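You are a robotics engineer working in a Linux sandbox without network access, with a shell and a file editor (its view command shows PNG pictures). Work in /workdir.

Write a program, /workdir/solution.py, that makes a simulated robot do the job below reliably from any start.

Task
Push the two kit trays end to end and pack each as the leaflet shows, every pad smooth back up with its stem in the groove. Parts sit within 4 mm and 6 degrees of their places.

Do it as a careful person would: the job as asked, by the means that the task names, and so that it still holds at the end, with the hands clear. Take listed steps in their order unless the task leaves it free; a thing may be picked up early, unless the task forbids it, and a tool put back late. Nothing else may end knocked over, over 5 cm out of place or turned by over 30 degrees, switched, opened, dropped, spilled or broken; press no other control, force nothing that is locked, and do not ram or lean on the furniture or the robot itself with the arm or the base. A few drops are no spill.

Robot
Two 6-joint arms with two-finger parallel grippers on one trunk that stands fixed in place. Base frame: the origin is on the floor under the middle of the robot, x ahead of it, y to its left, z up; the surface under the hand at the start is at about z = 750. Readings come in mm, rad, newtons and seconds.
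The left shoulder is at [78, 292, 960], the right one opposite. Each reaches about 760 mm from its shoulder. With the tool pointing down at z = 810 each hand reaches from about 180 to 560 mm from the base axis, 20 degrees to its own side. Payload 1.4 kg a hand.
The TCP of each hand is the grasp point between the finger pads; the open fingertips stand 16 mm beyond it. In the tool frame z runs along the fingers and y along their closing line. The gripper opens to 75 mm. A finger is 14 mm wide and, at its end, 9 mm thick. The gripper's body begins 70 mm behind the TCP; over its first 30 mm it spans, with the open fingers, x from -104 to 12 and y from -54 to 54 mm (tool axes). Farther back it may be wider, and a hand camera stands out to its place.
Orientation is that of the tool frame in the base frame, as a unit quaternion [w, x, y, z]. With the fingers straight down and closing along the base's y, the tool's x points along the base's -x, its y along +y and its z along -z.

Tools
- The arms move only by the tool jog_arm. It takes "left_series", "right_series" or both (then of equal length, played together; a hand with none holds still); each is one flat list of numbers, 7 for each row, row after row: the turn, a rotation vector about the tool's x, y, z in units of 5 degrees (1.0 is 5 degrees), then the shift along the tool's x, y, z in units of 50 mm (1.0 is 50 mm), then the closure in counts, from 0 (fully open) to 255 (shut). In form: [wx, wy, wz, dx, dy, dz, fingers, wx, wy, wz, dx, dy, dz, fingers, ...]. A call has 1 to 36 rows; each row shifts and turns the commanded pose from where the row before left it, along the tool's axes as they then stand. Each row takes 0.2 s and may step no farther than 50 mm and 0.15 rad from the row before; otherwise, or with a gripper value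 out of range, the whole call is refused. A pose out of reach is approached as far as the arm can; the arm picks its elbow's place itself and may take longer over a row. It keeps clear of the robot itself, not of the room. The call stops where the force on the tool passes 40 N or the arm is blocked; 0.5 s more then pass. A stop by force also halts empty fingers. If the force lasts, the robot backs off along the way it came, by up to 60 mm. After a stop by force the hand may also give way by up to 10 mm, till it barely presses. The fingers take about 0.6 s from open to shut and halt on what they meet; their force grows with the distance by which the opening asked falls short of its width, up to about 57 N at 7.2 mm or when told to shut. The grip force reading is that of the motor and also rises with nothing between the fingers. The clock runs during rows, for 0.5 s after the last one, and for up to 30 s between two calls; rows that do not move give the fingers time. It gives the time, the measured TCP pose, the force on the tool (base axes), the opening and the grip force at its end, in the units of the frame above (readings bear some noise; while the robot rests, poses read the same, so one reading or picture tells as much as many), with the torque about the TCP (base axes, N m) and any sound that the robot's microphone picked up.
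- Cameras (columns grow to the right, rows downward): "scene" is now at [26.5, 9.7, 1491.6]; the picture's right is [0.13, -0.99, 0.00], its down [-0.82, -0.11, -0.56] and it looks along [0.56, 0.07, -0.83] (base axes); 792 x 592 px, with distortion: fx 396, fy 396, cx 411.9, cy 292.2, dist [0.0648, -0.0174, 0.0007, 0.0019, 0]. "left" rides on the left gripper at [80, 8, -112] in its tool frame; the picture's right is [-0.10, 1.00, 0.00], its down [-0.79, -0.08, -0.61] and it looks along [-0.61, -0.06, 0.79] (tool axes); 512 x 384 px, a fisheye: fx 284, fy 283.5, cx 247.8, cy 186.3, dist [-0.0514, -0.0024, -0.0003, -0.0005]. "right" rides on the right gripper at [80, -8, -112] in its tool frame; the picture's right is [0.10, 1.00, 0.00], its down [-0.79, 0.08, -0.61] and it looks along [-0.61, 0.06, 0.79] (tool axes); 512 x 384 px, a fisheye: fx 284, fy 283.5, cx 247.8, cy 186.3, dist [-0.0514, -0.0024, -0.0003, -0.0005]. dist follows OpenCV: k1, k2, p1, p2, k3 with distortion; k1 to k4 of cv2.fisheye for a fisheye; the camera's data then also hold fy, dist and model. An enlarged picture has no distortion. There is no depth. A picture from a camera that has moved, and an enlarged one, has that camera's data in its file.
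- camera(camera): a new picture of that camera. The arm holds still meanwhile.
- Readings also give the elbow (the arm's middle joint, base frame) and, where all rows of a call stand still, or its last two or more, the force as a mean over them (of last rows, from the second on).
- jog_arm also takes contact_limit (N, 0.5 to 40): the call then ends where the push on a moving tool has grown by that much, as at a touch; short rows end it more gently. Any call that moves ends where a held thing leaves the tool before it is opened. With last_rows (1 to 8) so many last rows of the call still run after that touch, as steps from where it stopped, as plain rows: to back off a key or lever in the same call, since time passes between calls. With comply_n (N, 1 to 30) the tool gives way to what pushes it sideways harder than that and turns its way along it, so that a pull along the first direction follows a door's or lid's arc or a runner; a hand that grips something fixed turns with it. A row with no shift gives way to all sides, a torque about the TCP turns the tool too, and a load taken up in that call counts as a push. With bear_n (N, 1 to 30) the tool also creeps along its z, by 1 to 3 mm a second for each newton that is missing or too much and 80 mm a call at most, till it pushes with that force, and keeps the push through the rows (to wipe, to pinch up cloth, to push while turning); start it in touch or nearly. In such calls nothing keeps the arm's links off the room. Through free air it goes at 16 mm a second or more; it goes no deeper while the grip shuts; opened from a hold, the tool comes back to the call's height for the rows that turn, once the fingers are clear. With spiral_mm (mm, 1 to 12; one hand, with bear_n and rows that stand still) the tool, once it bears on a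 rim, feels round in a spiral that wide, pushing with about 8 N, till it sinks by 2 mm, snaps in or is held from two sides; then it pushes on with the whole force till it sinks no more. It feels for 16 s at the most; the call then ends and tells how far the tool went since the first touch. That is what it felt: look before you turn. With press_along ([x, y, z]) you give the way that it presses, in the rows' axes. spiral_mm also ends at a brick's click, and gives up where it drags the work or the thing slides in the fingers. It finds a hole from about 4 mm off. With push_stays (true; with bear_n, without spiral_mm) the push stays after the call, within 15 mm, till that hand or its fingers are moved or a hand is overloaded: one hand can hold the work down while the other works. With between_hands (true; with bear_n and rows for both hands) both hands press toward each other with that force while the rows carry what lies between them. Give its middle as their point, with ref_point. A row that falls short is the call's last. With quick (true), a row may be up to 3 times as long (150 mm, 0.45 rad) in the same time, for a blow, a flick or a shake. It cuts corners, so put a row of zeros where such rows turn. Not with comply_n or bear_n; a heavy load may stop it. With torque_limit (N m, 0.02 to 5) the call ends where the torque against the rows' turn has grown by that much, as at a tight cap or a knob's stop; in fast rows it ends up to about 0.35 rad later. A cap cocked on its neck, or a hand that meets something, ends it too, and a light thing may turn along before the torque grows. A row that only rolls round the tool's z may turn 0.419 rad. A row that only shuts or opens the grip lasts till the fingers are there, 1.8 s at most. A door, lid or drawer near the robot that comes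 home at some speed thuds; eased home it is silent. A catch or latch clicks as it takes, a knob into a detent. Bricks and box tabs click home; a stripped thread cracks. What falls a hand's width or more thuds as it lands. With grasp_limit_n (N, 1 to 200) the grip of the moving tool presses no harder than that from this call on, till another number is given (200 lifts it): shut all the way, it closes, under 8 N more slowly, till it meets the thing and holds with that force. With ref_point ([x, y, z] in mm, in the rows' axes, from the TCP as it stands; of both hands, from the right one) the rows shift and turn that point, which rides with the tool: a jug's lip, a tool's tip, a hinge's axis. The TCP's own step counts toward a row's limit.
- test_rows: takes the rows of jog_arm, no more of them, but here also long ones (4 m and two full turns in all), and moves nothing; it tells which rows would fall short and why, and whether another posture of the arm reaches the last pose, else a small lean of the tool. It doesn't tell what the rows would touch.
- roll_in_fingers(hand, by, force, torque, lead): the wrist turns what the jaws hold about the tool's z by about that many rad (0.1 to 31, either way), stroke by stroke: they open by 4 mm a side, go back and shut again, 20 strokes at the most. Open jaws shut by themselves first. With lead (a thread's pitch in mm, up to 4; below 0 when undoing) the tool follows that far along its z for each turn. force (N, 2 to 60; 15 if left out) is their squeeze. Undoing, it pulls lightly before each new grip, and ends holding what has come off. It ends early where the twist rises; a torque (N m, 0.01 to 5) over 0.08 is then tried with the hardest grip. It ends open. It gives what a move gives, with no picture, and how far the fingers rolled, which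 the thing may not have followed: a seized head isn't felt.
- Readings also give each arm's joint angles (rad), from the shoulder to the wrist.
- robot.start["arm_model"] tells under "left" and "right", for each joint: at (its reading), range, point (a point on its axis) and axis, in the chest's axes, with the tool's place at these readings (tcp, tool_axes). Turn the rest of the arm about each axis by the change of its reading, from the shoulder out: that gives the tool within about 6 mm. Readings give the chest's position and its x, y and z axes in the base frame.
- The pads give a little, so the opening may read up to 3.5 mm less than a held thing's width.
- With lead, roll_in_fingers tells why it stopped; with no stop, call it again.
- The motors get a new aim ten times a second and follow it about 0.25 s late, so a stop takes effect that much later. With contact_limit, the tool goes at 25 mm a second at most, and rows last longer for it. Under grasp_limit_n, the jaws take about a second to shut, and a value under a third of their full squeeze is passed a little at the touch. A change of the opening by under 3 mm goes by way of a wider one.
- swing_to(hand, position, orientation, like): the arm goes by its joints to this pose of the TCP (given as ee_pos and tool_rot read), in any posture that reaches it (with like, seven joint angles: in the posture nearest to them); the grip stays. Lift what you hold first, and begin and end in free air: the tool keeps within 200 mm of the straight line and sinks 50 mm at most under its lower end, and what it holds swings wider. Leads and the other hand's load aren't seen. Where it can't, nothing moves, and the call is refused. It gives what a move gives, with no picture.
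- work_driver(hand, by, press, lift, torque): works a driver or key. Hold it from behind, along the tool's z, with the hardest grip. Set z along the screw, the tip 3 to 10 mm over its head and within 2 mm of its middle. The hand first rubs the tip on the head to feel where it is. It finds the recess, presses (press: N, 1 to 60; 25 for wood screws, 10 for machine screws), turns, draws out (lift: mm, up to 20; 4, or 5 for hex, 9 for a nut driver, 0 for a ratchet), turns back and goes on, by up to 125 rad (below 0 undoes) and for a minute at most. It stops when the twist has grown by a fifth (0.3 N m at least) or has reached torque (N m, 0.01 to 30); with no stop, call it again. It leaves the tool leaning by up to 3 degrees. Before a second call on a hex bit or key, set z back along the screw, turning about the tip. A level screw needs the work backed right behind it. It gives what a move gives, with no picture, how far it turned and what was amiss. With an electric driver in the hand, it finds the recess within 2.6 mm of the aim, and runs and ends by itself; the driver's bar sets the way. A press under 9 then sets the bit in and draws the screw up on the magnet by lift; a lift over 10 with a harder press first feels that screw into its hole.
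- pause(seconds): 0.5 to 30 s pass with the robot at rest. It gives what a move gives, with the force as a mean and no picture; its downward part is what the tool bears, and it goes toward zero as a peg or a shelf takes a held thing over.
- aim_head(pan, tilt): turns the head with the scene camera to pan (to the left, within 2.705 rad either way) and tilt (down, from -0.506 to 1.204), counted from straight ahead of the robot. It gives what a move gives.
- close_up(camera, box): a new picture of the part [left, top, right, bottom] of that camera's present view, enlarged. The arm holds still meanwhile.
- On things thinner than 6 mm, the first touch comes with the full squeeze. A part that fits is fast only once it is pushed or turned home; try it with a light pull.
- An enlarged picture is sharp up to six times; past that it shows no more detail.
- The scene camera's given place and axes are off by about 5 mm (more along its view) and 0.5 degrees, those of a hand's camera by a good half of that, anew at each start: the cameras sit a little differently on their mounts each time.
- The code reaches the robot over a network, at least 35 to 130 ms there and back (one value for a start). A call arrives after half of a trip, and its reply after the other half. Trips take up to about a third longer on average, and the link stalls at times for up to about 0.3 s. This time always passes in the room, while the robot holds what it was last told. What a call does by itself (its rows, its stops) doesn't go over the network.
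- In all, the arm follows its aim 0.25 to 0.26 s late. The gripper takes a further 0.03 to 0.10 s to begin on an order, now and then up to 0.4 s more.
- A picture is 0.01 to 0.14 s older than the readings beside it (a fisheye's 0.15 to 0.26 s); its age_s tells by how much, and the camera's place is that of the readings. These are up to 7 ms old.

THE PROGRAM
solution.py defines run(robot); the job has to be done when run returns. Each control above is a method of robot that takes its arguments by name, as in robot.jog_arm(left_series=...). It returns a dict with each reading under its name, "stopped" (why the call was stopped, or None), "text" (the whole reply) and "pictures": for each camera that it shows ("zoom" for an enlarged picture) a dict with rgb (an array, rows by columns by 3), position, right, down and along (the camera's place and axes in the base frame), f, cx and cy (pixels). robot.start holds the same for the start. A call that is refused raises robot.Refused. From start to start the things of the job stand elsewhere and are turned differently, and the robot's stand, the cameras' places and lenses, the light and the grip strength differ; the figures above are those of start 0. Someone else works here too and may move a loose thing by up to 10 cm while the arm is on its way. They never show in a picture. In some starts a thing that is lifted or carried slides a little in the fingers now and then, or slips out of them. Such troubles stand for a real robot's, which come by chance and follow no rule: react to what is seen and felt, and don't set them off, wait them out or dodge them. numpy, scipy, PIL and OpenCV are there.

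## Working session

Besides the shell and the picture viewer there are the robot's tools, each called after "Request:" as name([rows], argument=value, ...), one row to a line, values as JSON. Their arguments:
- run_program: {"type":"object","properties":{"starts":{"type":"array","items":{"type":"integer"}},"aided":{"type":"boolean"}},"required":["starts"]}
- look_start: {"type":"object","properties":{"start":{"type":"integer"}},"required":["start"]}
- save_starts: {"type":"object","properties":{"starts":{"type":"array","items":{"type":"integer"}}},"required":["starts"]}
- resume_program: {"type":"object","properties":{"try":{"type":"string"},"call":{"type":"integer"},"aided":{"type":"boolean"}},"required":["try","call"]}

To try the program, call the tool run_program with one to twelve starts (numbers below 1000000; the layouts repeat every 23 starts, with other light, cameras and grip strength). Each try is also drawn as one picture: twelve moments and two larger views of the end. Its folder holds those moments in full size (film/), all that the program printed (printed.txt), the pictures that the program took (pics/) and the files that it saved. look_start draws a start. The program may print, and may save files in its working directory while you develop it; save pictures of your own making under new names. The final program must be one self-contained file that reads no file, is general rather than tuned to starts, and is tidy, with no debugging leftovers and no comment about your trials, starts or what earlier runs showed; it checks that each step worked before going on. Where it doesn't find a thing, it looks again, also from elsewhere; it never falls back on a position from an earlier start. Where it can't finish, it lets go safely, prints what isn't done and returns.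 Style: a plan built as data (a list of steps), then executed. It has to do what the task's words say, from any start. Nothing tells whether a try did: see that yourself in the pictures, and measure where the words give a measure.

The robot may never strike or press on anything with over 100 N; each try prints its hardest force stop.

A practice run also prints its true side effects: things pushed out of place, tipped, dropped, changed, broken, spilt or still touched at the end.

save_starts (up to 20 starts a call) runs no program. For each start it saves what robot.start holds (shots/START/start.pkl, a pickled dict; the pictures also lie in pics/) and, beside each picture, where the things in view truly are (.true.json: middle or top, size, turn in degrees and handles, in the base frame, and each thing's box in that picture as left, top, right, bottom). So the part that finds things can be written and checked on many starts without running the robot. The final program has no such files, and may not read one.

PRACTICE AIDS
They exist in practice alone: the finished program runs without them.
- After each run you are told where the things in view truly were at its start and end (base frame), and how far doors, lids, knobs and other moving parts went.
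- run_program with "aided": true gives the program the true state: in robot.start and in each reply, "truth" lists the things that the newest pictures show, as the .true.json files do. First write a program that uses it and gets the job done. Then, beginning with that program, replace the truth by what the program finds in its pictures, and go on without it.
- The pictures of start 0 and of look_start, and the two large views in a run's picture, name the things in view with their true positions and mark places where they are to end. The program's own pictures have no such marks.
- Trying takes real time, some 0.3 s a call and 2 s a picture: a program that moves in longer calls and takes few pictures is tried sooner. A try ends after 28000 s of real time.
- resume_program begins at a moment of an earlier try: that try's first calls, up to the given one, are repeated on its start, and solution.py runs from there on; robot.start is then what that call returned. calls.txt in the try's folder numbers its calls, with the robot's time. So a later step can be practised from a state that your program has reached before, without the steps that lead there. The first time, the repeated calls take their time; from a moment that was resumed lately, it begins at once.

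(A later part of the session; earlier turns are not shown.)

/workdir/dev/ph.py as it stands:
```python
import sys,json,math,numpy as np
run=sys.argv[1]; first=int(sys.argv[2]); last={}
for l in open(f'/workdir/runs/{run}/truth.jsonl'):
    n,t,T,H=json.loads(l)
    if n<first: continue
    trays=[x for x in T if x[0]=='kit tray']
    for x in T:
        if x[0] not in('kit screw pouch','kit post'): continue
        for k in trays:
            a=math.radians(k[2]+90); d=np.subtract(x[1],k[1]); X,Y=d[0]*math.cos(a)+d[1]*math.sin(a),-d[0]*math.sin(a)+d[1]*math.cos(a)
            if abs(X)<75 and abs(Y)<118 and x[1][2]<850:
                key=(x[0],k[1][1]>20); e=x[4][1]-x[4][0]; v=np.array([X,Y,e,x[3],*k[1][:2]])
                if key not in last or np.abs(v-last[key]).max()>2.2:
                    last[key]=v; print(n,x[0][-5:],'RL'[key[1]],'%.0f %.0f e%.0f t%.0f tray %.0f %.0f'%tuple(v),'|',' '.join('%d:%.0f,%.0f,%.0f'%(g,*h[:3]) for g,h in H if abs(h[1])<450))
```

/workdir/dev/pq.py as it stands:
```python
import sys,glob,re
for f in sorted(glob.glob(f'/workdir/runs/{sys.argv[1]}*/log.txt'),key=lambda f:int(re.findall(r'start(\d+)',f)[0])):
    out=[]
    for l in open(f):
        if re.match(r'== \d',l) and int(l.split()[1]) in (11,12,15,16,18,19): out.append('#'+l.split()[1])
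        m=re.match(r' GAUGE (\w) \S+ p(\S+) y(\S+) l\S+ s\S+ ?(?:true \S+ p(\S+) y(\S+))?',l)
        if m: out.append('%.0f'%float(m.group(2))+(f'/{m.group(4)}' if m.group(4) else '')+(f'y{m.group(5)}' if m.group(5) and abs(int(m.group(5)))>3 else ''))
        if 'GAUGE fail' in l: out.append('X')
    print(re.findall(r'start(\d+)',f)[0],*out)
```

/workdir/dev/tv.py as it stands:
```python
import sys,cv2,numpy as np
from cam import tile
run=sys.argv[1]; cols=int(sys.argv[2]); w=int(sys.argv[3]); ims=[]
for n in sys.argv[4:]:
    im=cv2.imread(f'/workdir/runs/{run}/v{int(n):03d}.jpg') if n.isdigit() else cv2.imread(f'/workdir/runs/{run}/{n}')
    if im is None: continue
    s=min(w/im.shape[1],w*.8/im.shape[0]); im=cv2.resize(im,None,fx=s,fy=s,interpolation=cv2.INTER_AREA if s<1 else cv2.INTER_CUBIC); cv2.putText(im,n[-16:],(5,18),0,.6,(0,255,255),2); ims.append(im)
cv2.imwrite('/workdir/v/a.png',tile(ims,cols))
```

Request:
run_program(starts=[35,36,38,39,40,41,42,43,44,45,46,49], aided=true)

```text
start 35: the program ran to its end; ended at 914 s after 721 calls; force stops 0; side effects: none; picture: runs/077_start35/film.png
truly, at the start (base frame, mm): kit post middle [518.0, 99.0, 804.0], turned 0.0 degrees; kit link arm middle [272.0, -450.0, 764.0], turned -84.0 degrees; kit charging pad middle [340.0, 376.0, 788.0], turned -90.0 degrees; kit screw pouch middle [477.0, -437.0, 771.0], turned -86.0 degrees; kit cable bundle middle [370.0, -444.0, 764.0], turned -88.0 degrees; kit tray middle [344.0, -180.0, 801.0], turned -84.0 degrees; kit post middle [518.0, -146.0, 804.0], turned 0.0 degrees; kit link arm middle [320.0, -446.0, 764.0], turned -87.0 degrees; kit charging pad middle [484.0, 369.0, 788.0], turned -95.0 degrees; kit screw pouch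 middle [527.0, -433.0, 771.0], turned -86.0 degrees; kit cable bundle middle [426.0, -440.0, 764.0], turned -85.0 degrees; kit tray middle [338.0, 130.0, 801.0], turned -90.0 degrees; post rest middle [508.0, -25.0, 775.0], turned -90.0 degrees; leaflet middle [662.0, -17.0, 1017.0], turned -89.0 degrees; small parts board middle [392.0, -442.0, 759.0], turned -86.0 degrees; pad rest middle [413.0, 372.0, 767.0], turned -93.0 degrees
truly, at the end (base frame, mm): kit post middle [335.0, 134.0, 805.0], turned 1.0 degrees; kit link arm middle [390.0, -145.0, 832.0], turned -91.0 degrees; kit charging pad middle [343.0, 105.0, 849.0], turned -88.0 degrees; kit screw pouch middle [313.0, 55.0, 836.0], turned 1.0 degrees; kit cable bundle middle [354.0, 221.0, 827.0], turned 1.0 degrees; kit tray middle [344.0, -107.0, 801.0], turned -89.0 degrees; kit post middle [341.0, -105.0, 805.0], turned 1.0 degrees; kit link arm middle [385.0, 91.0, 832.0], turned -89.0 degrees; kit charging pad middle [348.0, -136.0, 849.0], turned -89.0 degrees; kit screw pouch middle [318.0, -184.0, 836.0], turned 1.0 degrees; kit cable bundle middle [359.0, -20.0, 827.0], turned 1.0 degrees; kit tray middle [339.0, 131.0, 801.0], turned -89.0 degrees; small parts board middle [391.0, -442.0, 759.0], turned -86.0 degrees; pad rest middle [413.0, 372.0, 767.0], turned -93.0 degrees
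== end call 721 t 914 real 1858

start 36: the program ran to its end; ended at 932 s after 703 calls; force stops 0; side effects: none; picture: runs/077_start36/film.png
truly, at the start (base frame, mm): kit post middle [618.0, 49.0, 804.0], turned 0.0 degrees; kit link arm middle [370.0, -494.0, 764.0], turned -83.0 degrees; kit charging pad middle [447.0, 323.0, 788.0], turned -93.0 degrees; kit screw pouch middle [574.0, -477.0, 771.0], turned -85.0 degrees; kit cable bundle middle [467.0, -486.0, 764.0], turned -87.0 degrees; kit tray middle [450.0, -257.0, 801.0], turned -92.0 degrees; kit post middle [618.0, -196.0, 804.0], turned 0.0 degrees; kit link arm middle [417.0, -490.0, 764.0], turned -86.0 degrees; kit charging pad middle [592.0, 309.0, 788.0], turned -98.0 degrees; kit screw pouch middle [624.0, -472.0, 771.0], turned -85.0 degrees; kit cable bundle middle [523.0, -481.0, 764.0], turned -84.0 degrees; kit tray middle [438.0, 80.0, 801.0], turned -90.0 degrees; pad rest middle [520.0, 316.0, 767.0], turned -96.0 degrees; post rest middle [608.0, -75.0, 775.0], turned -90.0 degrees; small parts board middle [489.0, -484.0, 759.0], turned -85.0 degrees
truly, at the end (base frame, mm): kit post middle [441.0, 110.0, 805.0], turned -1.0 degrees; kit link arm middle [487.0, -165.0, 831.0], turned -90.0 degrees; kit charging pad middle [448.0, 81.0, 849.0], turned -91.0 degrees; kit screw pouch middle [416.0, 30.0, 837.0], turned 3.0 degrees; kit cable bundle middle [459.0, -40.0, 827.0], turned 1.0 degrees; kit tray middle [441.0, -127.0, 801.0], turned -90.0 degrees; kit post middle [439.0, -123.0, 804.0], turned -1.0 degrees; kit link arm middle [488.0, 68.0, 832.0], turned -90.0 degrees; kit charging pad middle [446.0, -156.0, 849.0], turned -89.0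 degrees; kit screw pouch middle [414.0, -205.0, 836.0], turned 0.0 degrees; kit cable bundle middle [462.0, 194.0, 827.0], turned 0.0 degrees; kit tray middle [444.0, 108.0, 801.0], turned -90.0 degrees; small parts board middle [490.0, -482.0, 759.0], turned -84.0 degrees
VISION missed 1 post head
FAILED steady the left pouch
FAILED straighten the left pouch
== end call 703 t 932 real 1831

start 38: the program ran to its end; ended at 827 s after 652 calls; force stops 0; side effects: none; picture: runs/077_start38/film.png
truly, at the start (base frame, mm): kit post middle [518.0, 149.0, 804.0], turned 0.0 degrees; kit link arm middle [281.0, -416.0, 764.0], turned -81.0 degrees; kit charging pad middle [330.0, 424.0, 788.0], turned -83.0 degrees; kit screw pouch middle [484.0, -392.0, 771.0], turned -83.0 degrees; kit cable bundle middle [378.0, -405.0, 764.0], turned -85.0 degrees; kit tray middle [360.0, -159.0, 801.0], turned -86.0 degrees; kit post middle [518.0, -96.0, 804.0], turned 0.0 degrees; kit link arm middle [328.0, -410.0, 764.0], turned -84.0 degrees; kit charging pad middle [474.0, 436.0, 788.0], turned -88.0 degrees; kit screw pouch middle [534.0, -387.0, 771.0], turned -83.0 degrees; kit cable bundle middle [434.0, -398.0, 764.0], turned -82.0 degrees; kit tray middle [338.0, 180.0, 801.0], turned -90.0 degrees; small parts board middle [400.0, -402.0, 759.0], turned -83.0 degrees; post rest middle [508.0, 25.0, 775.0], turned -90.0 degrees; leaflet middle [666.0, 44.0, 1017.0], turned -90.0 degrees; pad rest middle [402.0, 430.0, 767.0], turned -86.0 degrees
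truly, at the end (base frame, mm): kit post middle [337.0, 154.0, 805.0], turned 0.0 degrees; kit link arm middle [385.0, -121.0, 832.0], turned -89.0 degrees; kit charging pad middle [343.0, 126.0, 849.0], turned -88.0 degrees; kit screw pouch middle [314.0, 74.0, 836.0], turned 1.0 degrees; kit cable bundle middle [356.0, 5.0, 827.0], turned 1.0 degrees; kit tray middle [341.0, -83.0, 801.0], turned -89.0 degrees; kit post middle [338.0, -82.0, 805.0], turned 1.0 degrees; kit link arm middle [384.0, 114.0, 832.0], turned -88.0 degrees; kit charging pad middle [346.0, -109.0, 849.0], turned -88.0 degrees; kit screw pouch middle [316.0, -161.0, 836.0], turned 1.0 degrees; kit cable bundle middle [354.0, 240.0, 827.0], turned 1.0 degrees; kit tray middle [339.0, 151.0, 801.0], turned -89.0 degrees; pad rest middle [402.0, 430.0, 767.0], turned -86.0 degrees; small parts board middle [401.0, -402.0, 759.0], turned -83.0 degrees
== end call 652 t 827 real 1701

start 39: the program ran to its end; ended at 1030 s after 827 calls; force stops 0; side effects: none; picture: runs/077_start39/film.png
truly, at the start (base frame, mm): kit post middle [618.0, 149.0, 804.0], turned 0.0 degrees; kit link arm middle [388.0, -355.0, 764.0], turned -88.0 degrees; kit charging pad middle [428.0, 395.0, 788.0], turned -71.0 degrees; kit screw pouch middle [593.0, -355.0, 771.0], turned -90.0 degrees; kit cable bundle middle [486.0, -355.0, 764.0], turned -92.0 degrees; kit tray middle [446.0, -120.0, 801.0], turned -82.0 degrees; kit post middle [618.0, -96.0, 804.0], turned 0.0 degrees; kit link arm middle [436.0, -355.0, 764.0], turned -91.0 degrees; kit charging pad middle [567.0, 436.0, 788.0], turned -76.0 degrees; kit screw pouch middle [643.0, -355.0, 771.0], turned -90.0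 degrees; kit cable bundle middle [542.0, -355.0, 764.0], turned -89.0 degrees; kit tray middle [438.0, 180.0, 801.0], turned -90.0 degrees; small parts board middle [508.0, -355.0, 759.0], turned -90.0 degrees; post rest middle [608.0, 25.0, 775.0], turned -90.0 degrees; pad rest middle [498.0, 416.0, 767.0], turned -74.0 degrees
truly, at the end (base frame, mm): kit post middle [436.0, 148.0, 805.0], turned -2.0 degrees; kit link arm middle [480.0, -129.0, 832.0], turned -93.0 degrees; kit charging pad middle [442.0, 117.0, 849.0], turned -91.0 degrees; kit screw pouch middle [410.0, 70.0, 836.0], turned -1.0 degrees; kit cable bundle middle [457.0, 232.0, 827.0], turned 0.0 degrees; kit tray middle [435.0, -89.0, 801.0], turned -91.0 degrees; kit post middle [434.0, -85.0, 805.0], turned -3.0 degrees; kit link arm middle [481.0, 108.0, 832.0], turned -91.0 degrees; kit charging pad middle [440.0, -117.0, 849.0], turned -91.0 degrees; kit screw pouch middle [406.0, -165.0, 836.0], turned -1.0 degrees; kit cable bundle middle [455.0, -1.0, 828.0], turned -1.0 degrees; kit tray middle [438.0, 146.0, 801.0], turned -91.0 degrees; pad rest middle [498.0, 416.0, 767.0], turned -74.0 degrees; small parts board middle [508.0, -355.0, 759.0], turned -90.0 degrees
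== end call 827 t 1030 real 2089

start 40: the program ran to its end; ended at 1038 s after 813 calls; force stops 0; side effects: none; picture: runs/077_start40/film.png
truly, at the start (base frame, mm): kit post middle [618.0, 149.0, 804.0], turned 0.0 degrees; kit link arm middle [388.0, -355.0, 764.0], turned -88.0 degrees; kit charging pad middle [436.0, 418.0, 788.0], turned -96.0 degrees; kit screw pouch middle [593.0, -355.0, 771.0], turned -90.0 degrees; kit cable bundle middle [486.0, -355.0, 764.0], turned -92.0 degrees; kit tray middle [426.0, -117.0, 801.0], turned -85.0 degrees; kit post middle [618.0, -96.0, 804.0], turned 0.0 degrees; kit link arm middle [436.0, -355.0, 764.0], turned -91.0 degrees; kit charging pad middle [580.0, 396.0, 788.0], turned -101.0 degrees; kit screw pouch middle [643.0, -355.0, 771.0], turned -90.0 degrees; kit cable bundle middle [553.0, -365.0, 764.0], turned -97.0 degrees; kit tray middle [438.0, 180.0, 801.0], turned -90.0 degrees; small parts board middle [508.0, -355.0, 759.0], turned -90.0 degrees; pad rest middle [509.0, 407.0, 767.0], turned -99.0 degrees; post rest middle [608.0, 25.0, 775.0], turned -90.0 degrees
truly, at the end (base frame, mm): kit post middle [436.0, 151.0, 805.0], turned 2.0 degrees; kit link arm middle [489.0, -127.0, 832.0], turned -89.0 degrees; kit charging pad middle [443.0, 123.0, 849.0], turned -88.0 degrees; kit screw pouch middle [414.0, 69.0, 836.0], turned 3.0 degrees; kit cable bundle middle [453.0, 237.0, 827.0], turned 2.0 degrees; kit tray middle [444.0, -89.0, 801.0], turned -89.0 degrees; kit post middle [441.0, -87.0, 805.0], turned 0.0 degrees; kit link arm middle [485.0, 110.0, 832.0], turned -88.0 degrees; kit charging pad middle [449.0, -117.0, 849.0], turned -89.0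 degrees; kit screw pouch middle [418.0, -166.0, 837.0], turned 1.0 degrees; kit cable bundle middle [460.0, 1.0, 827.0], turned 2.0 degrees; kit tray middle [439.0, 149.0, 801.0], turned -88.0 degrees; pad rest middle [509.0, 407.0, 767.0], turned -99.0 degrees; small parts board middle [504.0, -355.0, 759.0], turned -90.0 degrees
== end call 813 t 1038 real 1993

start 41: the program ran to its end; ended at 1089 s after 872 calls; force stops 0; side effects: none; picture: runs/077_start41/film.png
truly, at the start (base frame, mm): kit post middle [618.0, 199.0, 804.0], turned 0.0 degrees; kit link arm middle [376.0, -300.0, 764.0], turned -91.0 degrees; kit charging pad middle [418.0, 419.0, 788.0], turned -87.0 degrees; kit screw pouch middle [581.0, -310.0, 771.0], turned -93.0 degrees; kit cable bundle middle [474.0, -305.0, 764.0], turned -95.0 degrees; kit tray middle [438.0, -61.0, 801.0], turned 73.0 degrees; kit post middle [618.0, -46.0, 804.0], turned 0.0 degrees; kit link arm middle [424.0, -302.0, 764.0], turned -94.0 degrees; kit charging pad middle [563.0, 419.0, 788.0], turned -92.0 degrees; kit screw pouch middle [631.0, -313.0, 771.0], turned -93.0 degrees; kit cable bundle middle [530.0, -308.0, 764.0], turned -92.0 degrees; kit tray middle [438.0, 230.0, 801.0], turned -90.0 degrees; small parts board middle [496.0, -306.0, 759.0], turned -93.0 degrees; pad rest middle [491.0, 419.0, 767.0], turned -90.0 degrees; post rest middle [608.0, 75.0, 775.0], turned -90.0 degrees
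truly, at the end (base frame, mm): kit post middle [438.0, 151.0, 805.0], turned -1.0 degrees; kit link arm middle [485.0, -127.0, 832.0], turned -90.0 degrees; kit charging pad middle [445.0, 121.0, 849.0], turned -90.0 degrees; kit screw pouch middle [413.0, 71.0, 837.0], turned 0.0 degrees; kit cable bundle middle [459.0, 233.0, 827.0], turned 2.0 degrees; kit tray middle [441.0, -88.0, 801.0], turned -90.0 degrees; kit post middle [440.0, -84.0, 805.0], turned 0.0 degrees; kit link arm middle [486.0, 110.0, 832.0], turned -90.0 degrees; kit charging pad middle [445.0, -113.0, 853.0], turned -90.0 degrees; kit screw pouch middle [414.0, -164.0, 835.0], turned 0.0 degrees; kit cable bundle middle [458.0, 1.0, 827.0], turned 0.0 degrees; kit tray middle [441.0, 148.0, 801.0], turned -90.0 degrees; pad rest middle [491.0, 419.0, 767.0], turned -90.0 degrees
VISION missed 1 cable head
VISION wrong cable 1 96 -1
VISION missed 1 cable head
VISION wrong cable 1 96 -1
== end call 872 t 1089 real 2323

start 42: the program ran to its end; ended at 405 s after 346 calls; force stops 0; side effects: none; picture: runs/077_start42/film.png
truly, at the start (base frame, mm): kit post middle [618.0, 149.0, 804.0], turned 0.0 degrees; kit link arm middle [379.0, -382.0, 764.0], turned -89.0 degrees; kit charging pad middle [422.0, 414.0, 788.0], turned -78.0 degrees; kit screw pouch middle [584.0, -386.0, 771.0], turned -91.0 degrees; kit cable bundle middle [477.0, -384.0, 764.0], turned -93.0 degrees; kit tray middle [465.0, -85.0, 801.0], turned -87.0 degrees; kit post middle [618.0, -96.0, 804.0], turned 0.0 degrees; kit link arm middle [427.0, -383.0, 764.0], turned -92.0 degrees; kit charging pad middle [565.0, 437.0, 788.0], turned -83.0 degrees; kit screw pouch middle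 [634.0, -386.0, 771.0], turned -91.0 degrees; kit cable bundle middle [533.0, -385.0, 764.0], turned -90.0 degrees; kit tray middle [438.0, 180.0, 801.0], turned -90.0 degrees; small parts board middle [499.0, -384.0, 759.0], turned -91.0 degrees; post rest middle [608.0, 25.0, 775.0], turned -90.0 degrees; pad rest middle [494.0, 426.0, 767.0], turned -81.0 degrees
truly, at the end (base frame, mm): kit post middle [623.0, 150.0, 796.0], turned -2.0 degrees; kit link arm middle [379.0, -382.0, 764.0], turned -89.0 degrees; kit charging pad middle [422.0, 414.0, 788.0], turned -78.0 degrees; kit screw pouch middle [584.0, -386.0, 771.0], turned -91.0 degrees; kit cable bundle middle [477.0, -384.0, 764.0], turned -93.0 degrees; kit tray middle [441.0, -102.0, 801.0], turned -92.0 degrees; kit post middle [624.0, -97.0, 803.0], turned -2.0 degrees; kit link arm middle [427.0, -383.0, 764.0], turned -92.0 degrees; kit charging pad middle [565.0, 437.0, 788.0], turned -83.0 degrees; kit screw pouch middle [634.0, -386.0, 771.0], turned -91.0 degrees; kit cable bundle middle [533.0, -385.0, 764.0], turned -90.0 degrees; kit tray middle [501.0, 133.0, 801.0], turned -95.0 degrees; pad rest middle [494.0, 426.0, 767.0], turned -81.0 degrees; small parts board middle [499.0, -384.0, 759.0], turned -91.0 degrees
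FAILED pack a post into the left tray
== end call 346 t 405 real 1100

start 43: the program ran to its end; ended at 1060 s after 830 calls; force stops 0; side effects: none; picture: runs/077_start43/film.png
truly, at the start (base frame, mm): kit post middle [568.0, 99.0, 804.0], turned 0.0 degrees; kit link arm middle [326.0, -421.0, 764.0], turned -91.0 degrees; kit charging pad middle [394.0, 340.0, 788.0], turned -84.0 degrees; kit screw pouch middle [531.0, -433.0, 771.0], turned -93.0 degrees; kit cable bundle middle [424.0, -427.0, 764.0], turned -95.0 degrees; kit tray middle [404.0, -149.0, 801.0], turned -99.0 degrees; kit post middle [568.0, -146.0, 804.0], turned 0.0 degrees; kit link arm middle [374.0, -424.0, 764.0], turned -94.0 degrees; kit charging pad middle [539.0, 348.0, 788.0], turned -89.0 degrees; kit screw pouch middle [581.0, -435.0, 771.0], turned -93.0 degrees; kit cable bundle middle [480.0, -430.0, 764.0], turned -92.0 degrees; kit tray middle [388.0, 130.0, 801.0], turned -90.0 degrees; pad rest middle [467.0, 344.0, 767.0], turned -87.0 degrees; post rest middle [558.0, -25.0, 775.0], turned -90.0 degrees; small parts board middle [446.0, -428.0, 759.0], turned -93.0 degrees; leaflet middle [721.0, -17.0, 1017.0], turned -90.0 degrees
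truly, at the end (base frame, mm): kit post middle [389.0, 135.0, 805.0], turned -2.0 degrees; kit link arm middle [433.0, -152.0, 832.0], turned -91.0 degrees; kit charging pad middle [395.0, 106.0, 849.0], turned -91.0 degrees; kit screw pouch middle [363.0, 56.0, 836.0], turned -1.0 degrees; kit cable bundle middle [407.0, -18.0, 828.0], turned 0.0 degrees; kit tray middle [389.0, -106.0, 801.0], turned -91.0 degrees; kit post middle [389.0, -101.0, 805.0], turned -1.0 degrees; kit link arm middle [435.0, 90.0, 832.0], turned -91.0 degrees; kit charging pad middle [392.0, -135.0, 849.0], turned -92.0 degrees; kit screw pouch middle [361.0, -182.0, 835.0], turned 0.0 degrees; kit cable bundle middle [411.0, 221.0, 827.0], turned -1.0 degrees; kit tray middle [392.0, 133.0, 801.0], turned -91.0 degrees; small parts board middle [445.0, -428.0, 759.0], turned -93.0 degrees; pad rest middle [467.0, 344.0, 767.0], turned -87.0 degrees
== end call 830 t 1060 real 2084

start 44: the program ran to its end; ended at 963 s after 789 calls; force stops 0; side effects: none; picture: runs/077_start44/film.png
truly, at the start (base frame, mm): kit post middle [618.0, 149.0, 804.0], turned 0.0 degrees; kit link arm middle [380.0, -344.0, 764.0], turned -98.0 degrees; kit charging pad middle [430.0, 418.0, 788.0], turned -74.0 degrees; kit screw pouch middle [582.0, -379.0, 771.0], turned -100.0 degrees; kit cable bundle middle [476.0, -361.0, 764.0], turned -102.0 degrees; kit tray middle [464.0, -89.0, 801.0], turned -86.0 degrees; kit post middle [618.0, -96.0, 804.0], turned 0.0 degrees; kit link arm middle [427.0, -352.0, 764.0], turned -101.0 degrees; kit charging pad middle [571.0, 452.0, 788.0], turned -79.0 degrees; kit screw pouch middle [631.0, -387.0, 771.0], turned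 -100.0 degrees; kit cable bundle middle [531.0, -371.0, 764.0], turned -99.0 degrees; kit tray middle [413.0, 194.0, 801.0], turned 81.0 degrees; small parts board middle [498.0, -365.0, 759.0], turned -100.0 degrees; pad rest middle [501.0, 435.0, 767.0], turned -77.0 degrees; post rest middle [608.0, 25.0, 775.0], turned -90.0 degrees
truly, at the end (base frame, mm): kit post middle [420.0, 151.0, 805.0], turned -1.0 degrees; kit link arm middle [469.0, 109.0, 832.0], turned -90.0 degrees; kit charging pad middle [427.0, 122.0, 849.0], turned -91.0 degrees; kit screw pouch middle [396.0, 72.0, 836.0], turned 0.0 degrees; kit cable bundle middle [439.0, 237.0, 827.0], turned 2.0 degrees; kit tray middle [425.0, -91.0, 801.0], turned -91.0 degrees; kit post middle [424.0, -89.0, 805.0], turned -1.0 degrees; kit link arm middle [469.0, -136.0, 832.0], turned -91.0 degrees; kit charging pad middle [429.0, -120.0, 849.0], turned -91.0 degrees; kit screw pouch middle [397.0, -169.0, 835.0], turned 0.0 degrees; kit cable bundle middle [443.0, -3.0, 827.0], turned 2.0 degrees; kit tray middle [423.0, 149.0, 801.0], turned -90.0 degrees; pad rest middle [501.0, 435.0, 767.0], turned -77.0 degrees; small parts board middle [498.0, -365.0, 759.0], turned -100.0 degrees
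== end call 789 t 963 real 2058

start 45: the program ran to its end; ended at 871 s after 660 calls; force stops 0; side effects: none; picture: runs/077_start45/film.png
truly, at the start (base frame, mm): kit post middle [618.0, 49.0, 804.0], turned 0.0 degrees; kit link arm middle [369.0, -471.0, 764.0], turned -87.0 degrees; kit charging pad middle [428.0, 301.0, 788.0], turned -90.0 degrees; kit screw pouch middle [574.0, -469.0, 771.0], turned -89.0 degrees; kit cable bundle middle [467.0, -470.0, 764.0], turned -91.0 degrees; kit tray middle [453.0, -230.0, 801.0], turned -80.0 degrees; kit post middle [618.0, -196.0, 804.0], turned 0.0 degrees; kit link arm middle [417.0, -470.0, 764.0], turned -90.0 degrees; kit charging pad middle [573.0, 295.0, 788.0], turned -95.0 degrees; kit screw pouch middle [624.0, -469.0, 771.0], turned -89.0 degrees; kit cable bundle middle [543.0, -493.0, 764.0], turned -90.0 degrees; kit tray middle [438.0, 80.0, 801.0], turned -90.0 degrees; small parts board middle [489.0, -470.0, 759.0], turned -89.0 degrees; pad rest middle [501.0, 298.0, 767.0], turned -93.0 degrees
truly, at the end (base frame, mm): kit post middle [435.0, 110.0, 805.0], turned -2.0 degrees; kit link arm middle [471.0, -170.0, 832.0], turned -91.0 degrees; kit charging pad middle [438.0, 82.0, 849.0], turned -91.0 degrees; kit screw pouch middle [405.0, 34.0, 833.0], turned -2.0 degrees; kit cable bundle middle [454.0, 193.0, 828.0], turned 3.0 degrees; kit tray middle [427.0, -128.0, 801.0], turned -92.0 degrees; kit post middle [424.0, -125.0, 805.0], turned -2.0 degrees; kit link arm middle [479.0, 66.0, 832.0], turned -91.0 degrees; kit charging pad middle [430.0, -156.0, 849.0], turned -92.0 degrees; kit screw pouch middle [398.0, -206.0, 836.0], turned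 0.0 degrees; kit cable bundle middle [542.0, -493.0, 764.0], turned -91.0 degrees; kit tray middle [435.0, 108.0, 801.0], turned -92.0 degrees; small parts board middle [488.0, -470.0, 759.0], turned -90.0 degrees
FAILED pack a cable into the right tray
== end call 660 t 871 real 1698

start 46: the program ran to its end; ended at 923 s after 707 calls; force stops 0; side effects: none; picture: runs/077_start46/film.png
truly, at the start (base frame, mm): kit post middle [618.0, 199.0, 804.0], turned 0.0 degrees; kit link arm middle [371.0, -351.0, 764.0], turned -83.0 degrees; kit charging pad middle [406.0, 475.0, 788.0], turned -90.0 degrees; kit screw pouch middle [575.0, -334.0, 771.0], turned -85.0 degrees; kit cable bundle middle [469.0, -343.0, 764.0], turned -87.0 degrees; kit tray middle [437.0, -79.0, 801.0], turned -82.0 degrees; kit post middle [618.0, -46.0, 804.0], turned 0.0 degrees; kit link arm middle [419.0, -347.0, 764.0], turned -86.0 degrees; kit charging pad middle [551.0, 469.0, 788.0], turned -95.0 degrees; kit screw pouch middle [625.0, -330.0, 771.0], turned -85.0 degrees; kit cable bundle middle [525.0, -338.0, 764.0], turned -84.0 degrees; kit tray middle [408.0, 230.0, 801.0], turned -94.0 degrees; small parts board middle [491.0, -341.0, 759.0], turned -85.0 degrees; post rest middle [608.0, 75.0, 775.0], turned -90.0 degrees; pad rest middle [479.0, 472.0, 767.0], turned -93.0 degrees
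truly, at the end (base frame, mm): kit post middle [419.0, 150.0, 805.0], turned 1.0 degrees; kit link arm middle [468.0, -124.0, 832.0], turned -89.0 degrees; kit charging pad middle [425.0, 121.0, 849.0], turned -89.0 degrees; kit screw pouch middle [395.0, 71.0, 836.0], turned 1.0 degrees; kit cable bundle middle [435.0, 238.0, 827.0], turned 3.0 degrees; kit tray middle [423.0, -86.0, 801.0], turned -89.0 degrees; kit post middle [423.0, -86.0, 805.0], turned 0.0 degrees; kit link arm middle [465.0, 108.0, 832.0], turned -89.0 degrees; kit charging pad middle [429.0, -112.0, 849.0], turned -89.0 degrees; kit screw pouch middle [397.0, -164.0, 835.0], turned 0.0 degrees; kit cable bundle middle [439.0, 2.0, 828.0], turned 0.0 degrees; kit tray middle [420.0, 149.0, 801.0], turned -89.0 degrees; pad rest middle [479.0, 472.0, 767.0], turned -93.0 degrees; small parts board middle [489.0, -341.0, 759.0], turned -85.0 degrees
== end call 707 t 922 real 1796

start 49: the program ran to its end; ended at 1099 s after 868 calls; force stops 0; side effects: none; picture: runs/077_start49/film.png
truly, at the start (base frame, mm): kit post middle [618.0, 49.0, 804.0], turned 0.0 degrees; kit link arm middle [389.0, -448.0, 764.0], turned -79.0 degrees; kit charging pad middle [432.0, 312.0, 788.0], turned -83.0 degrees; kit screw pouch middle [591.0, -417.0, 771.0], turned -81.0 degrees; kit cable bundle middle [486.0, -434.0, 764.0], turned -83.0 degrees; kit tray middle [462.0, -165.0, 801.0], turned -86.0 degrees; kit post middle [618.0, -196.0, 804.0], turned 0.0 degrees; kit link arm middle [436.0, -441.0, 764.0], turned -82.0 degrees; kit charging pad middle [576.0, 322.0, 788.0], turned -88.0 degrees; kit screw pouch middle [641.0, -410.0, 771.0], turned -81.0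 degrees; kit cable bundle middle [541.0, -425.0, 764.0], turned -80.0 degrees; kit tray middle [423.0, 99.0, 801.0], turned 88.0 degrees; small parts board middle [507.0, -430.0, 759.0], turned -81.0 degrees; pad rest middle [505.0, 317.0, 767.0], turned -86.0 degrees
truly, at the end (base frame, mm): kit post middle [421.0, 113.0, 805.0], turned 0.0 degrees; kit link arm middle [464.0, -169.0, 832.0], turned -90.0 degrees; kit charging pad middle [426.0, 84.0, 849.0], turned -90.0 degrees; kit screw pouch middle [395.0, 34.0, 836.0], turned 0.0 degrees; kit cable bundle middle [438.0, -41.0, 828.0], turned 0.0 degrees; kit tray middle [421.0, -130.0, 801.0], turned -90.0 degrees; kit post middle [420.0, -125.0, 805.0], turned -1.0 degrees; kit link arm middle [466.0, 71.0, 832.0], turned -90.0 degrees; kit charging pad middle [424.0, -158.0, 849.0], turned -89.0 degrees; kit screw pouch middle [394.0, -206.0, 835.0], turned 1.0 degrees; kit cable bundle middle [438.0, 200.0, 828.0], turned 0.0 degrees; kit tray middle [421.0, 112.0, 801.0], turned -90.0 degrees; small parts board middle [507.0, -430.0, 759.0], turned -81.0 degrees
== end call 868 t 1099 real 2189
```

```bash
cd /workdir; python dev/sum.py 077; python dev/pq.py 077
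```

```text
35 n10  long 5:120 6:102
     5 tray 1 is not where it was; 10 pouch 1 is not properly between the fingers (0 m
36 n10 pou -1,-1,2 y3 e37 long
     2 tray 1 is not where it was; 10 pouch 1 is not properly between the fingers (0 m; 11 can't reach there x2; 18 can't reach there x2
38 n10  long 2:94
     2 tray 2 is not where it was; 10 pouch 1 is not properly between the fingers (0 m
39 n10  long 2:95 6:91 9:106
     2 did not get to its place; 6 link 1 does not go down into its place; 8 can't reach there
40 n10  long 2:90 5:143
     5 link 1 does not go down into its place x2; 6 link 2 is not where it was
41 n10 cab 2,-3,0 y2 e34|pad 0,3,4 y0 e15 long 13:104
     13 was stopped (stopped in row 1 (left hand): the h; 13 cable 1 is not properly between the fingers (15 
42 n0  long
     3 was stopped (stopped in row 10 (left hand): the ; 3 tray 1 is not where it was x2; 3 post 1 does not go down into its place x2
43 n10 lin 0,-5,0 y0 e17 long 18:86
     13 cable 1 is not where it was
44 n10 lin 0,-4,0 y0 e17 long 2:100 9:110
45 n9 pou 0,2,-2 y0 e67 long
     14 did not get to its place x5
46 n10  long 2:96
     4 can't reach there
49 n10  long 6:98
     9 pouch 2 is not properly between the fingers (5 m
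35 #11 15/15 #12 10/11 #11 36/34 8/10 11/12 #12 21/23 6/8 12/13 #18 11/12 #19 11/13
36 #11 17/19 #12 14/15 #11 24/24 5/5 #12 14/16 #18 4/5y4 9/9 #19 14/16
38 #11 14/15 #12 17/18 #11 28/34 11/13 #12 24/25 9/10 12/13 #18 12/13 #19 12/13
39 #11 23/24 6/5 6/7 #12 12/13 #11 7/7 #12 22/24 10/10 12/13 #18 7/7 8/8 12/13 #19 12/13
40 #11 23/24 10/9 15/15 #12 14/16 #11 28/29 9/9 11/11 #12 35/36 6/9 10/11 #18 11/11 #19 9/11
41 #11 21/20 7/7 11/10 #12 17/19 #11 17/17 #12 34/36 9/11 12/14 #18 26/26 10/8 10/10 #19 14/15
42
43 #11 22/24y-5 9/10 10/11 #12 23/23 9/10 16/17 #11 16/17 #12 28/29 9/10 15/16 #18 16/17 8/7 17/17 6/5 7/7 8/7 12/12 #19 15/16 9/9 16/16 7/8 14/15
44 #11 12/14 #12 19/20 12/12 #11 13/14 #12 32/31 10/11 14/15 #18 11/14 #19 14/15
45 #11 23/21 10/9 #12 19/20 7/8 10/11
46 #11 15/15 #12 24/25y-4 12/14 #11 15/16 #12 18/18 #18 15/16 11/11 #19 18/18 13/14
49 #11 17/17 #12 16/17 #11 26/26 2/4 31/30 8/8 13/14 #12 30/30 17/17 #18 14/14 #19 16/17 13/14
```

```bash
cd /workdir; awk '/== 3 /,/== end/' runs/077_start42/log.txt | cut -c1-190 | head -42
```

```text
== 3 pack a post into the left tray call 118 t 137 real 383 ROW [1.9 0.3 0.4]
 pick post 1 left room 32 at [609.4, 160.0, 800.0, -0.1, 2.3, 0.9] grip [-3.8, 44.9, 38.9, 0.0, -38.0, 0.0]
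  v61 l post 1: True 0.71 L846 d=[-0.7, 1.7, 1.5, 0.1, -0.1, -0.2]
  v62 l post 1: True 0.77 L810 d=[-0.6, 0.2, 0.6, -0.0, -0.0, -0.0]
  settle l x1 [-0.5, -1.6, -0.2, -0.2, 0.1, 0.1]
  settle l x2 [-0.3, -0.1, -0.5, -0.0, -0.0, -0.1]
  open 0: gap 24.5 force 55.9 hand moved [0.4, -0.4, 0.0, -0.0, 0.0, 0.1]
  lifted gap 24.5 F [-2.3 -0.1 -5.3] lead [ -0.5 -14.3 -10.3  10.7   5.5  -0.9] bias [ 2.1 -1.6 -1.5  0.5  3.5  3.1] band [ 3.1 12.2  8.3  8.8  5.9  5. ]
  STOPPED stopped in row 10 (left hand): the held thing left the tool; the commanded pose is now the measured one
  REPLY 128 stopped in row 10 (left hand) the held thing left the tool; the commanded pose is now the measured one
pack a post into the left tray: the left arm was stopped (stopped in row 10 (left hand): the held thing left the tool; the commanded pose is now the measured one)
  MOVED call 130 kit post [618. 149. 804.] -> [612. 171. 796.] yaw 0.0 tilt 90 z [729.0, 863.0]
  v63 s tray 2: True 0.93 L752 d=[0.0, -0.0, -0.0, 0.0, -0.0, 0.0]
  v63 s tray 1: True 0.90 L752 d=[-0.0, -0.0, -0.0, -0.0, 0.0, 0.0]
  v64 s post 2: True 0.83 L876 d=[0.1, 0.1, -0.1, -0.0, 0.0, 0.0]
  v66 admit post 1 True [606.1, 182.3, 800.1, 0.1, 0.1, 1.5]
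  v67 s pad 1: True 0.86 L384 d=[0.1, 0.0, -0.1, -0.0, -0.0, -0.0]
  v67 s pad 2: True 0.85 L387 d=[0.1, 0.0, -0.1, -0.0, 0.0, -0.0]
  v68 s link 1: True 0.97 L274 d=[0.1, -0.0, -0.1, 0.1, -0.1, 0.0]
  v68 s link 2: True 0.99 L274 d=[0.0, 0.0, -0.0, 0.1, -0.1, 0.0]
  v69 s cable 1: True 0.77 L298 d=[-0.0, -0.0, 0.0, 0.1, -0.0, 0.0]
  v69 s cable 2: True 0.70 L290 d=[-0.0, 0.0, 0.0, 0.2, -0.0, -0.0]
  v70 s pouch 1: True 0.99 L86 d=[-0.0, 0.2, -0.0, 0.4, 0.0, -0.0]
  v70 s pouch 2: True 0.99 L86 d=[-0.1, 0.1, 0.0, 0.3, 0.0, -0.0]
 pick post 1 left room 27 at [606.2, 182.3, 800.1, 0.1, 0.1, 1.5] grip [-3.8, 44.9, 38.9, 0.0, -38.0, 0.0]
  v71 l post 1: True 0.61/0.62 L837 d=[-1.8, -2.2, 1.4, -0.4, 1.0, -0.7]
  v72 l post 1: True 0.67 L843 d=[-0.4, 1.8, 0.3, 0.2, 0.9, 0.0]
  settle l x1 [0.7, -0.1, -0.8, 0.2, 0.1, -0.4]
  settle l x1 [0.2, -1.2, 0.1, -0.0, 0.3, -0.1]
  open 0: gap 24.5 force 55.6 hand moved [0.6, 0.4, 0.3, 0.0, -0.1, 0.3]
  lifted gap 24.5 F [-1.6  0.6 -6.1] lead [ -2.  -41.9  14.3   0.4  -1.9   1.3] bias [  1.7 -20.3  19.5  -8.6  -0.9   5.5] band [ 4.2 14.   7.4  8.8  6.4  4.7]
  v73 l post 1: True 0.87 L627 d=[-1.7, 0.3, 1.2, -0.1, 1.2, 0.3]
  v73 l tray 1: True 1.00 L168 d=[3.1, -3.0, 5.4, -0.5, -0.4, 0.1]
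  v74 s tray 1: True 0.87 L376 d=[-0.1, -0.0, -0.0, 0.0, 0.0, 0.0]
    belief post true [ -3.9   3.1 178. ] belief err [1.4 1.3 0.8] yaw 0.0 tilt 90 z [109. 246.]
  settle l x1 [0.2, 1.5, 0.8, -0.0, 0.2, -0.1]
  v75 l post 1: True 0.88 L642 d=[0.2, 0.0, -0.1, 0.1, -0.9, -0.0]
  v75 l tray 1: None 1.00 L84 d=[0.2, -0.6, -0.9, 0.1, -0.1, 0.0]
  v76 s tray 1: True 0.95 L460 d=[-0.1, -0.0, -0.0, 0.0, 0.0, 0.0]
    belief post true [ -2.9   3.1 154. ] belief err [1.  0.7 1.2] yaw 0.0 tilt 90 z [ 85. 223.]
  settle l x3 [1.1, 0.4, 1.0, -0.0, -0.2, 0.1]
  settle l x1 [-0.5, -0.8, 0.2, -0.2, -0.1, 0.0]
```

```bash
cd /workdir; awk '/== 14 /,/== end/' runs/077_start45/log.txt | cut -c1-170 | head -24; python dev/ph.py 077_start45 540 | head; echo; awk '/== 13 /,/== 14 /' runs/077_start41/log.txt | grep -v "^  v.*tray" | cut -c1-190 | head -40
```

```text
== 14 pack a cable into the right tray call 591 t 769 real 1573 ROW [-0.3 -0.1 -0.3]
 pick cable 2 right room 28 at [537.4, -496.1, 756.0, 0.2, -0.1, -89.8] grip [-1.9, 0.5, 19.8, 0.0, -20.0, 0.0]
  v191 r cable 2: True 0.83 L312 d=[0.2, -1.4, 0.4, -0.5, -0.2, -0.3]
  v192 r cable 2: True 0.73 L308 d=[0.2, -0.8, 0.5, 0.1, 0.1, -0.0]
  settle r x3 [-1.6, 0.2, -2.9, 0.1, 0.5, 0.1]
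  settle r x5 [-2.6, 3.4, 5.7, 0.8, 0.8, 0.5]
pack a cable into the right tray: the right hand did not get to its place
  v193 s tray 2: True 0.93 L752 d=[0.0, -0.0, -0.0, -0.0, 0.0, 0.0]
  v193 s tray 1: True 0.94 L752 d=[0.0, -0.0, -0.0, -0.0, 0.0, -0.0]
  v194 s cable 2: True 0.60/0.70 L282 d=[0.2, -0.4, -0.0, -0.0, 0.1, -0.0]
 pick cable 2 right room 34 at [536.5, -496.1, 756.3, -0.1, 0.1, -90.1] grip [-3.4, 0.5, 19.9, 0.0, -25.0, 0.0]
  v195 r cable 2: True 0.79 L308 d=[-0.1, -0.5, 0.1, -0.0, -0.1, -0.1]
  v196 r cable 2: True 0.74 L302 d=[-0.0, -0.7, -0.2, -0.0, 0.0, -0.0]
  settle r x1 [-0.2, 1.9, 0.5, -0.1, 0.2, -0.0]
  settle r x5 [-0.0, 3.7, 5.0, 0.5, 0.1, 0.4]
pack a cable into the right tray: the right hand did not get to its place
  v197 s tray 2: True 0.91 L752 d=[0.0, -0.0, -0.0, -0.0, 0.0, 0.0]
  v197 s tray 1: True 0.95 L752 d=[0.0, -0.0, -0.0, -0.0, 0.0, -0.0]
  v198 s cable 2: True 0.67 L282 d=[0.0, -0.1, -0.0, -0.0, 0.0, -0.0]
 pick cable 2 right room 19 at [536.3, -496.1, 756.3, -0.2, 0.1, -90.2] grip [-0.4, 0.5, 19.7, 0.0, -15.0, 0.0]
  v199 r cable 2: True 0.85 L312 d=[-0.5, -0.2, -0.1, -0.2, -0.0, 0.0]
  v200 r cable 2: True 0.83 L310 d=[0.5, -0.9, 0.6, 0.1, 0.1, -0.0]
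  settle r x1 [0.5, 0.4, -0.4, -0.3, -0.1, 0.1]
  settle r x5 [-0.3, 2.6, 5.7, 0.3, 0.2, 0.4]
545  post L -0 1 e95 t90 tray 435 109 | 17:452,195,910
545 pouch L -26 -76 e52 t90 tray 435 109 | 17:452,195,910
545  post R -3 3 e95 t90 tray 427 -128 | 17:452,195,910
545 pouch R -26 -79 e42 t90 tray 427 -128 | 17:452,195,910
570 pouch L -26 -76 e63 t90 tray 435 109 | 74:413,198,931
589 pouch L -27 -75 e67 t90 tray 435 108 | 75:411,197,930

== 13 pack a cable into the left tray call 591 t 725 real 1624 ROW [-2.8 -0.7 -0.1]
 pick cable 1 right room 21 at [471.0, -306.2, 756.0, 0.8, -0.5, -94.3] grip [2.6, 0.5, 18.9, 0.0, -5.0, 0.0]
  v183 r cable 1: True 0.92 L324 d=[0.2, -4.3, 0.6, -0.1, -0.4, -0.4]
  v184 r cable 1: True 0.93 L322 d=[0.2, -1.3, 0.1, -0.0, 0.0, -0.0]
  settle r x1 [-0.6, -1.1, -0.5, 0.1, -0.1, 0.2]
  settle r x1 [-0.3, 0.6, 0.0, 0.1, 0.1, 0.1]
  open 0: gap 17.0 force 24.0 hand moved [-0.3, -0.2, -1.2, -0.3, 0.1, -0.2]
  lifted gap 17.0 F [ 0.  -0.2 -0.8] lead [  3.  -17.4  -7.    4.9   3.5   4.6] bias [ 6.  -2.9 -0.8  1.4  0.8  4.6] band [ 4.5 14.3  8.1  4.6  5.7  4.3]
  v185 r cable 1: True 0.65 L86 d=[0.5, 0.1, 0.4, 0.1, 0.6, 0.0]
  v186 s cable 1: None 0.00 L0 d=[0.0, 0.0, 0.0, 0.0, 0.0, 0.0]
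    belief cable true [ 11. -27. 150.] belief err [-0.6 -0.4  0.8] yaw -1.0 tilt 0 z [142. 159.]
  settle r x1 [1.3, -1.0, 1.3, -0.1, 0.2, 0.1]
  v187 r cable 1: True 0.65 L86 d=[0.3, 0.2, 0.1, 0.1, -0.6, 0.2]
  v188 s cable 1: None 0.00 L0 d=[0.0, 0.0, 0.0, 0.0, 0.0, 0.0]
    belief cable true [ 15. -27. 127.] belief err [-0.1 -0.3  0.5] yaw 0.0 tilt 1 z [118. 136.]
  settle r x2 [0.2, -0.5, -0.5, -0.1, 0.0, -0.1]
  settle r x5 [1.8, 0.5, 1.3, 0.3, -0.5, -0.0]
  press r x3 [1.3, 1.0, 3.6, 0.2, -0.7, 0.0] F [-2.5 -2.3  7.3]
  release at [1.5, 1.1, 5.1, 0.3, -0.7, 0.0] F [-2.5 -2.3  7.3]
    before cable true [ 16. -25. 116.] belief err [-1.1 -0.9 -0.9] yaw 0.0 tilt 1 z [106. 126.]
    after cable true [ 16. -25. 116.] belief err [-2.5 -2.  -6. ] yaw 0.0 tilt 5 z [105. 126.]
  open 22: gap 22.2 force 0.2 hand moved [-0.4, 0.1, -0.8, 0.0, 0.2, 0.0]
 pick cable 1 left room 21 at [446.5, -114.7, 852.8, 0.2, 0.0, -0.6] grip [-6.4, 1.7, 19.5, -3.9, -35.0, 1.2]
  v189 l cable 1: True 0.50/0.65 L170 d=[6.4, -1.6, 3.3, 1.3, -0.2, 1.8]
  v190 l cable 1: True 0.30/0.63 L158 d=[-0.1, 2.6, 2.0, 0.6, 0.2, 0.0]
  settle l x1 [-1.5, -0.1, -0.9, 0.1, 0.1, -0.2]
  settle l x1 [-0.8, 0.1, -0.5, 0.0, 0.1, 0.1]
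  open 0: gap 18.0 force 21.1 hand moved [3.0, -3.9, 0.6, -0.8, -0.3, -0.0]
  lifted gap 2.4 F [-7.7  9.8 -2.5] lead [ -4.4  17.4 -16.5   9.5  -1.2  -5.5] bias [ -0.5   6.2 -14.    5.1   0.8  -1.3] band [ 4.1 13.6  8.6  3.8  7.4  5.1]
  STOPPED stopped in row 1 (left hand): the held thing left the tool; the commanded pose is now the measured one
  REPLY 630 stopped in row 1 (left hand) the held thing left the tool; the commanded pose is now the measured one
pack a cable into the left tray: the left arm was stopped (stopped in row 1 (left hand): the held thing left the tool; the commanded pose is now the measured one)
  MOVED call 632 kit cable bundle [ 456. -114.  866.] -> [ 462. -126.  865.] yaw 1.0 tilt 5 z [854.0, 875.0]
  v192 s cable 2: True 0.62/0.70 L296 d=[0.3, -0.5, -0.0, 0.3, 0.0, -0.1]
VISION missed 1 cable head
  v195 admit cable 1 False [455.6, -268.5, 852.0, 0.0, 0.0, -95.0]
  v196 admit cable 1 True [459.6, -129.2, 852.2, 1.4, 0.3, 2.2]
VISION wrong cable 1 96 -1
 pick cable 1 left room 9 at [459.6, -129.2, 852.2, 1.4, 0.3, 2.2] grip [-6.4, 2.9, 19.4, -7.7, -34.9, 2.4]
  v197 l cable 1: True 0.67 L170 d=[-2.4, 1.6, 3.3, 1.2, 0.3, -0.3]
```

```bash
cd /workdir; grep -n -B5 -A3 "can't reach" runs/077_start36/log.txt | cut -c1-150 | head -24; grep -B4 "can't reach" runs/077_start39/log.txt | cut -c1-150; python dev/rel.py 077 pad | grep "^41" | cut -c1-250; grep -n "MISFIT pad\|MOVED" runs/077_start41/log.txt | cut -c1-150; python dev/tv.py 077_start42 2 700 62 71 73 76 2>&1 | tail -1
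```

```text
622-== 11 steady the left pouch call 623 t 802 real 1637 ROW [-0.5 -0.2 -0.2]
623-  v199 l tray 1: True 1.00 L572 d=[0.5, -1.1, -1.8, -0.1, -0.3, -0.3]
624-  v201 l tray 1: True 0.95 L524 d=[0.8, -0.5, 0.1, -0.1, -0.0, 0.0]
625- GAUGE l 1,-1,-1 p24.0 y-0 l-0 s0.53 true 0,-0,2 p24 y0 l0
626-  settle l x3 [-0.6, 0.0, 0.8, -0.0, 0.1, 0.2]
627:steady the left pouch: the left arm can't reach there
628-  v203 s tray 2: True 0.98 L752 d=[0.0, -0.0, -0.0, -0.0, 0.0, 0.0]
629-  v203 s tray 1: True 0.93 L752 d=[0.1, 0.0, -0.0, -0.0, 0.0, -0.0]
630-  v204 l tray 1: True 1.00 L576 d=[0.7, -0.4, -1.6, -0.0, -0.2, -0.2]
631-  v206 l tray 1: True 0.94 L500 d=[-0.1, -0.1, 0.1, 0.0, 0.0, 0.0]
632- GAUGE l -1,-2,1 p5.2 y-1 l-2 s0.55 true -1,-1,2 p5 y0 l0
633-  settle l x5 [-0.5, -0.9, 0.2, 0.0, -0.1, -0.1]
634:steady the left pouch: the left arm can't reach there
635-FAILED steady the left pouch
636-not done: steady the left pouch
637-== 12 steady the right pouch call 654 t 851 real 1709 ROW [-0.5 -0.2 -0.2]
--
644-== 18 straighten the left pouch call 664 t 872 real 1738 ROW [-0.5 -0.3 -0.2]
645-  v213 l tray 1: True 1.00 L580 d=[0.5, -0.2, -1.6, -0.0, -0.2, -0.2]
646-  v215 l tray 1: True 0.93 L516 d=[0.3, -0.6, 0.4, -0.0, 0.0, 0.0]
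647- GAUGE l -1,-2,2 p4.5 y4 l-2 s0.54 true -1,-1,2 p5 y4 l0
648-  settle l x1 [-0.0, -0.1, -0.0, 0.0, 0.1, 0.0]
649:straighten the left pouch: the left arm can't reach there
650-  v217 s tray 2: True 0.97 L752 d=[0.0, -0.0, -0.0, -0.0, 0.0, 0.0]
  v153 s tray 2: False 0.48/0.49 L272 d=[-0.2, 0.5, -0.1, -0.1, -0.2, 0.4]
  v153 s pad 1: True 0.17/0.81 L78 d=[0.0, 1.6, -0.4, -0.4, -0.6, -0.1]
 MISFIT pad 1.11 [5.6, -0.1, 1.0, -1.3, -1.7, -0.5] true 1,-0,0 e8 y0
  settle l x0 [-33.3, 40.0, 26.4, -2.4, -2.5, 0.3]
pack a pad into the right tray: the left arm can't reach there
41 #7l true 2,-2,6 e13 y0 err -1.4,1.2,-1.8 rot -0.4,3.2,-0.0 > 0,-2,3 e15 hand 0,0,-2 > 0,-1,4 e15 hand 0,0,0 > 0,-1,4 e15 hand 0,0,0 > 0,0,4 e15 hand 0,0,0 > 0,0,4 e17 hand 0,0,0 > 1,1,1 e10 hand 0,-1,-1 > 0,2,0 e8 hand 0,1,0 > 0,2,0 e8 y0 seen 0,-
41 #8l true 2,2,7 e15 y0 err -0.1,-1.8,-3.7 rot -0.3,3.2,0.0 > 2,2,4 e15 hand 0,1,1 > 1,3,4 e15 hand 0,0,0 > 1,3,4 e15 hand 0,0,0 > 1,3,4 e15 y-2 seen -2,-3,0,0,0,-2
240:  MOVED call 241 kit post [440. -81. 811.] -> [439. -81. 804.] yaw -1.0 tilt 90 z [757.0, 852.0]
312:  MOVED call 313 kit link arm [490. 111. 845.] -> [491. 111. 832.] yaw -90.0 tilt 0 z [824.0, 840.0]
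359:  MOVED call 346 kit link arm [ 484. -126.  846.] -> [ 486. -126.  832.] yaw -90.0 tilt 0 z [824.0, 840.0]
416: MISFIT pad 0.72 [0.4, -1.0, 2.2, 0.5, -0.8, -0.2] true 0,2,0 e8 y0
457: MISFIT pad 0.82 [-2.5, -2.9, -0.3, -0.2, 0.5, -2.4] true 1,3,4 e15 y-2
486:  MOVED call 492 kit screw pouch [420.  72. 842.] -> [419.  72. 836.] yaw 0.0 tilt 90 z [810.0, 861.0]
582:  MOVED call 632 kit cable bundle [ 456. -114.  866.] -> [ 462. -126.  865.] yaw 1.0 tilt 5 z [854.0, 875.0]
633:  MOVED call 689 kit cable bundle [456. 237. 855.] -> [460. 233. 827.] yaw 3.0 tilt 11 z [810.0, 844.0]
673:  MOVED call 723 kit cable bundle [457.   1. 858.] -> [458.   1. 827.] yaw 0.0 tilt 11 z [810.0, 844.0]
```

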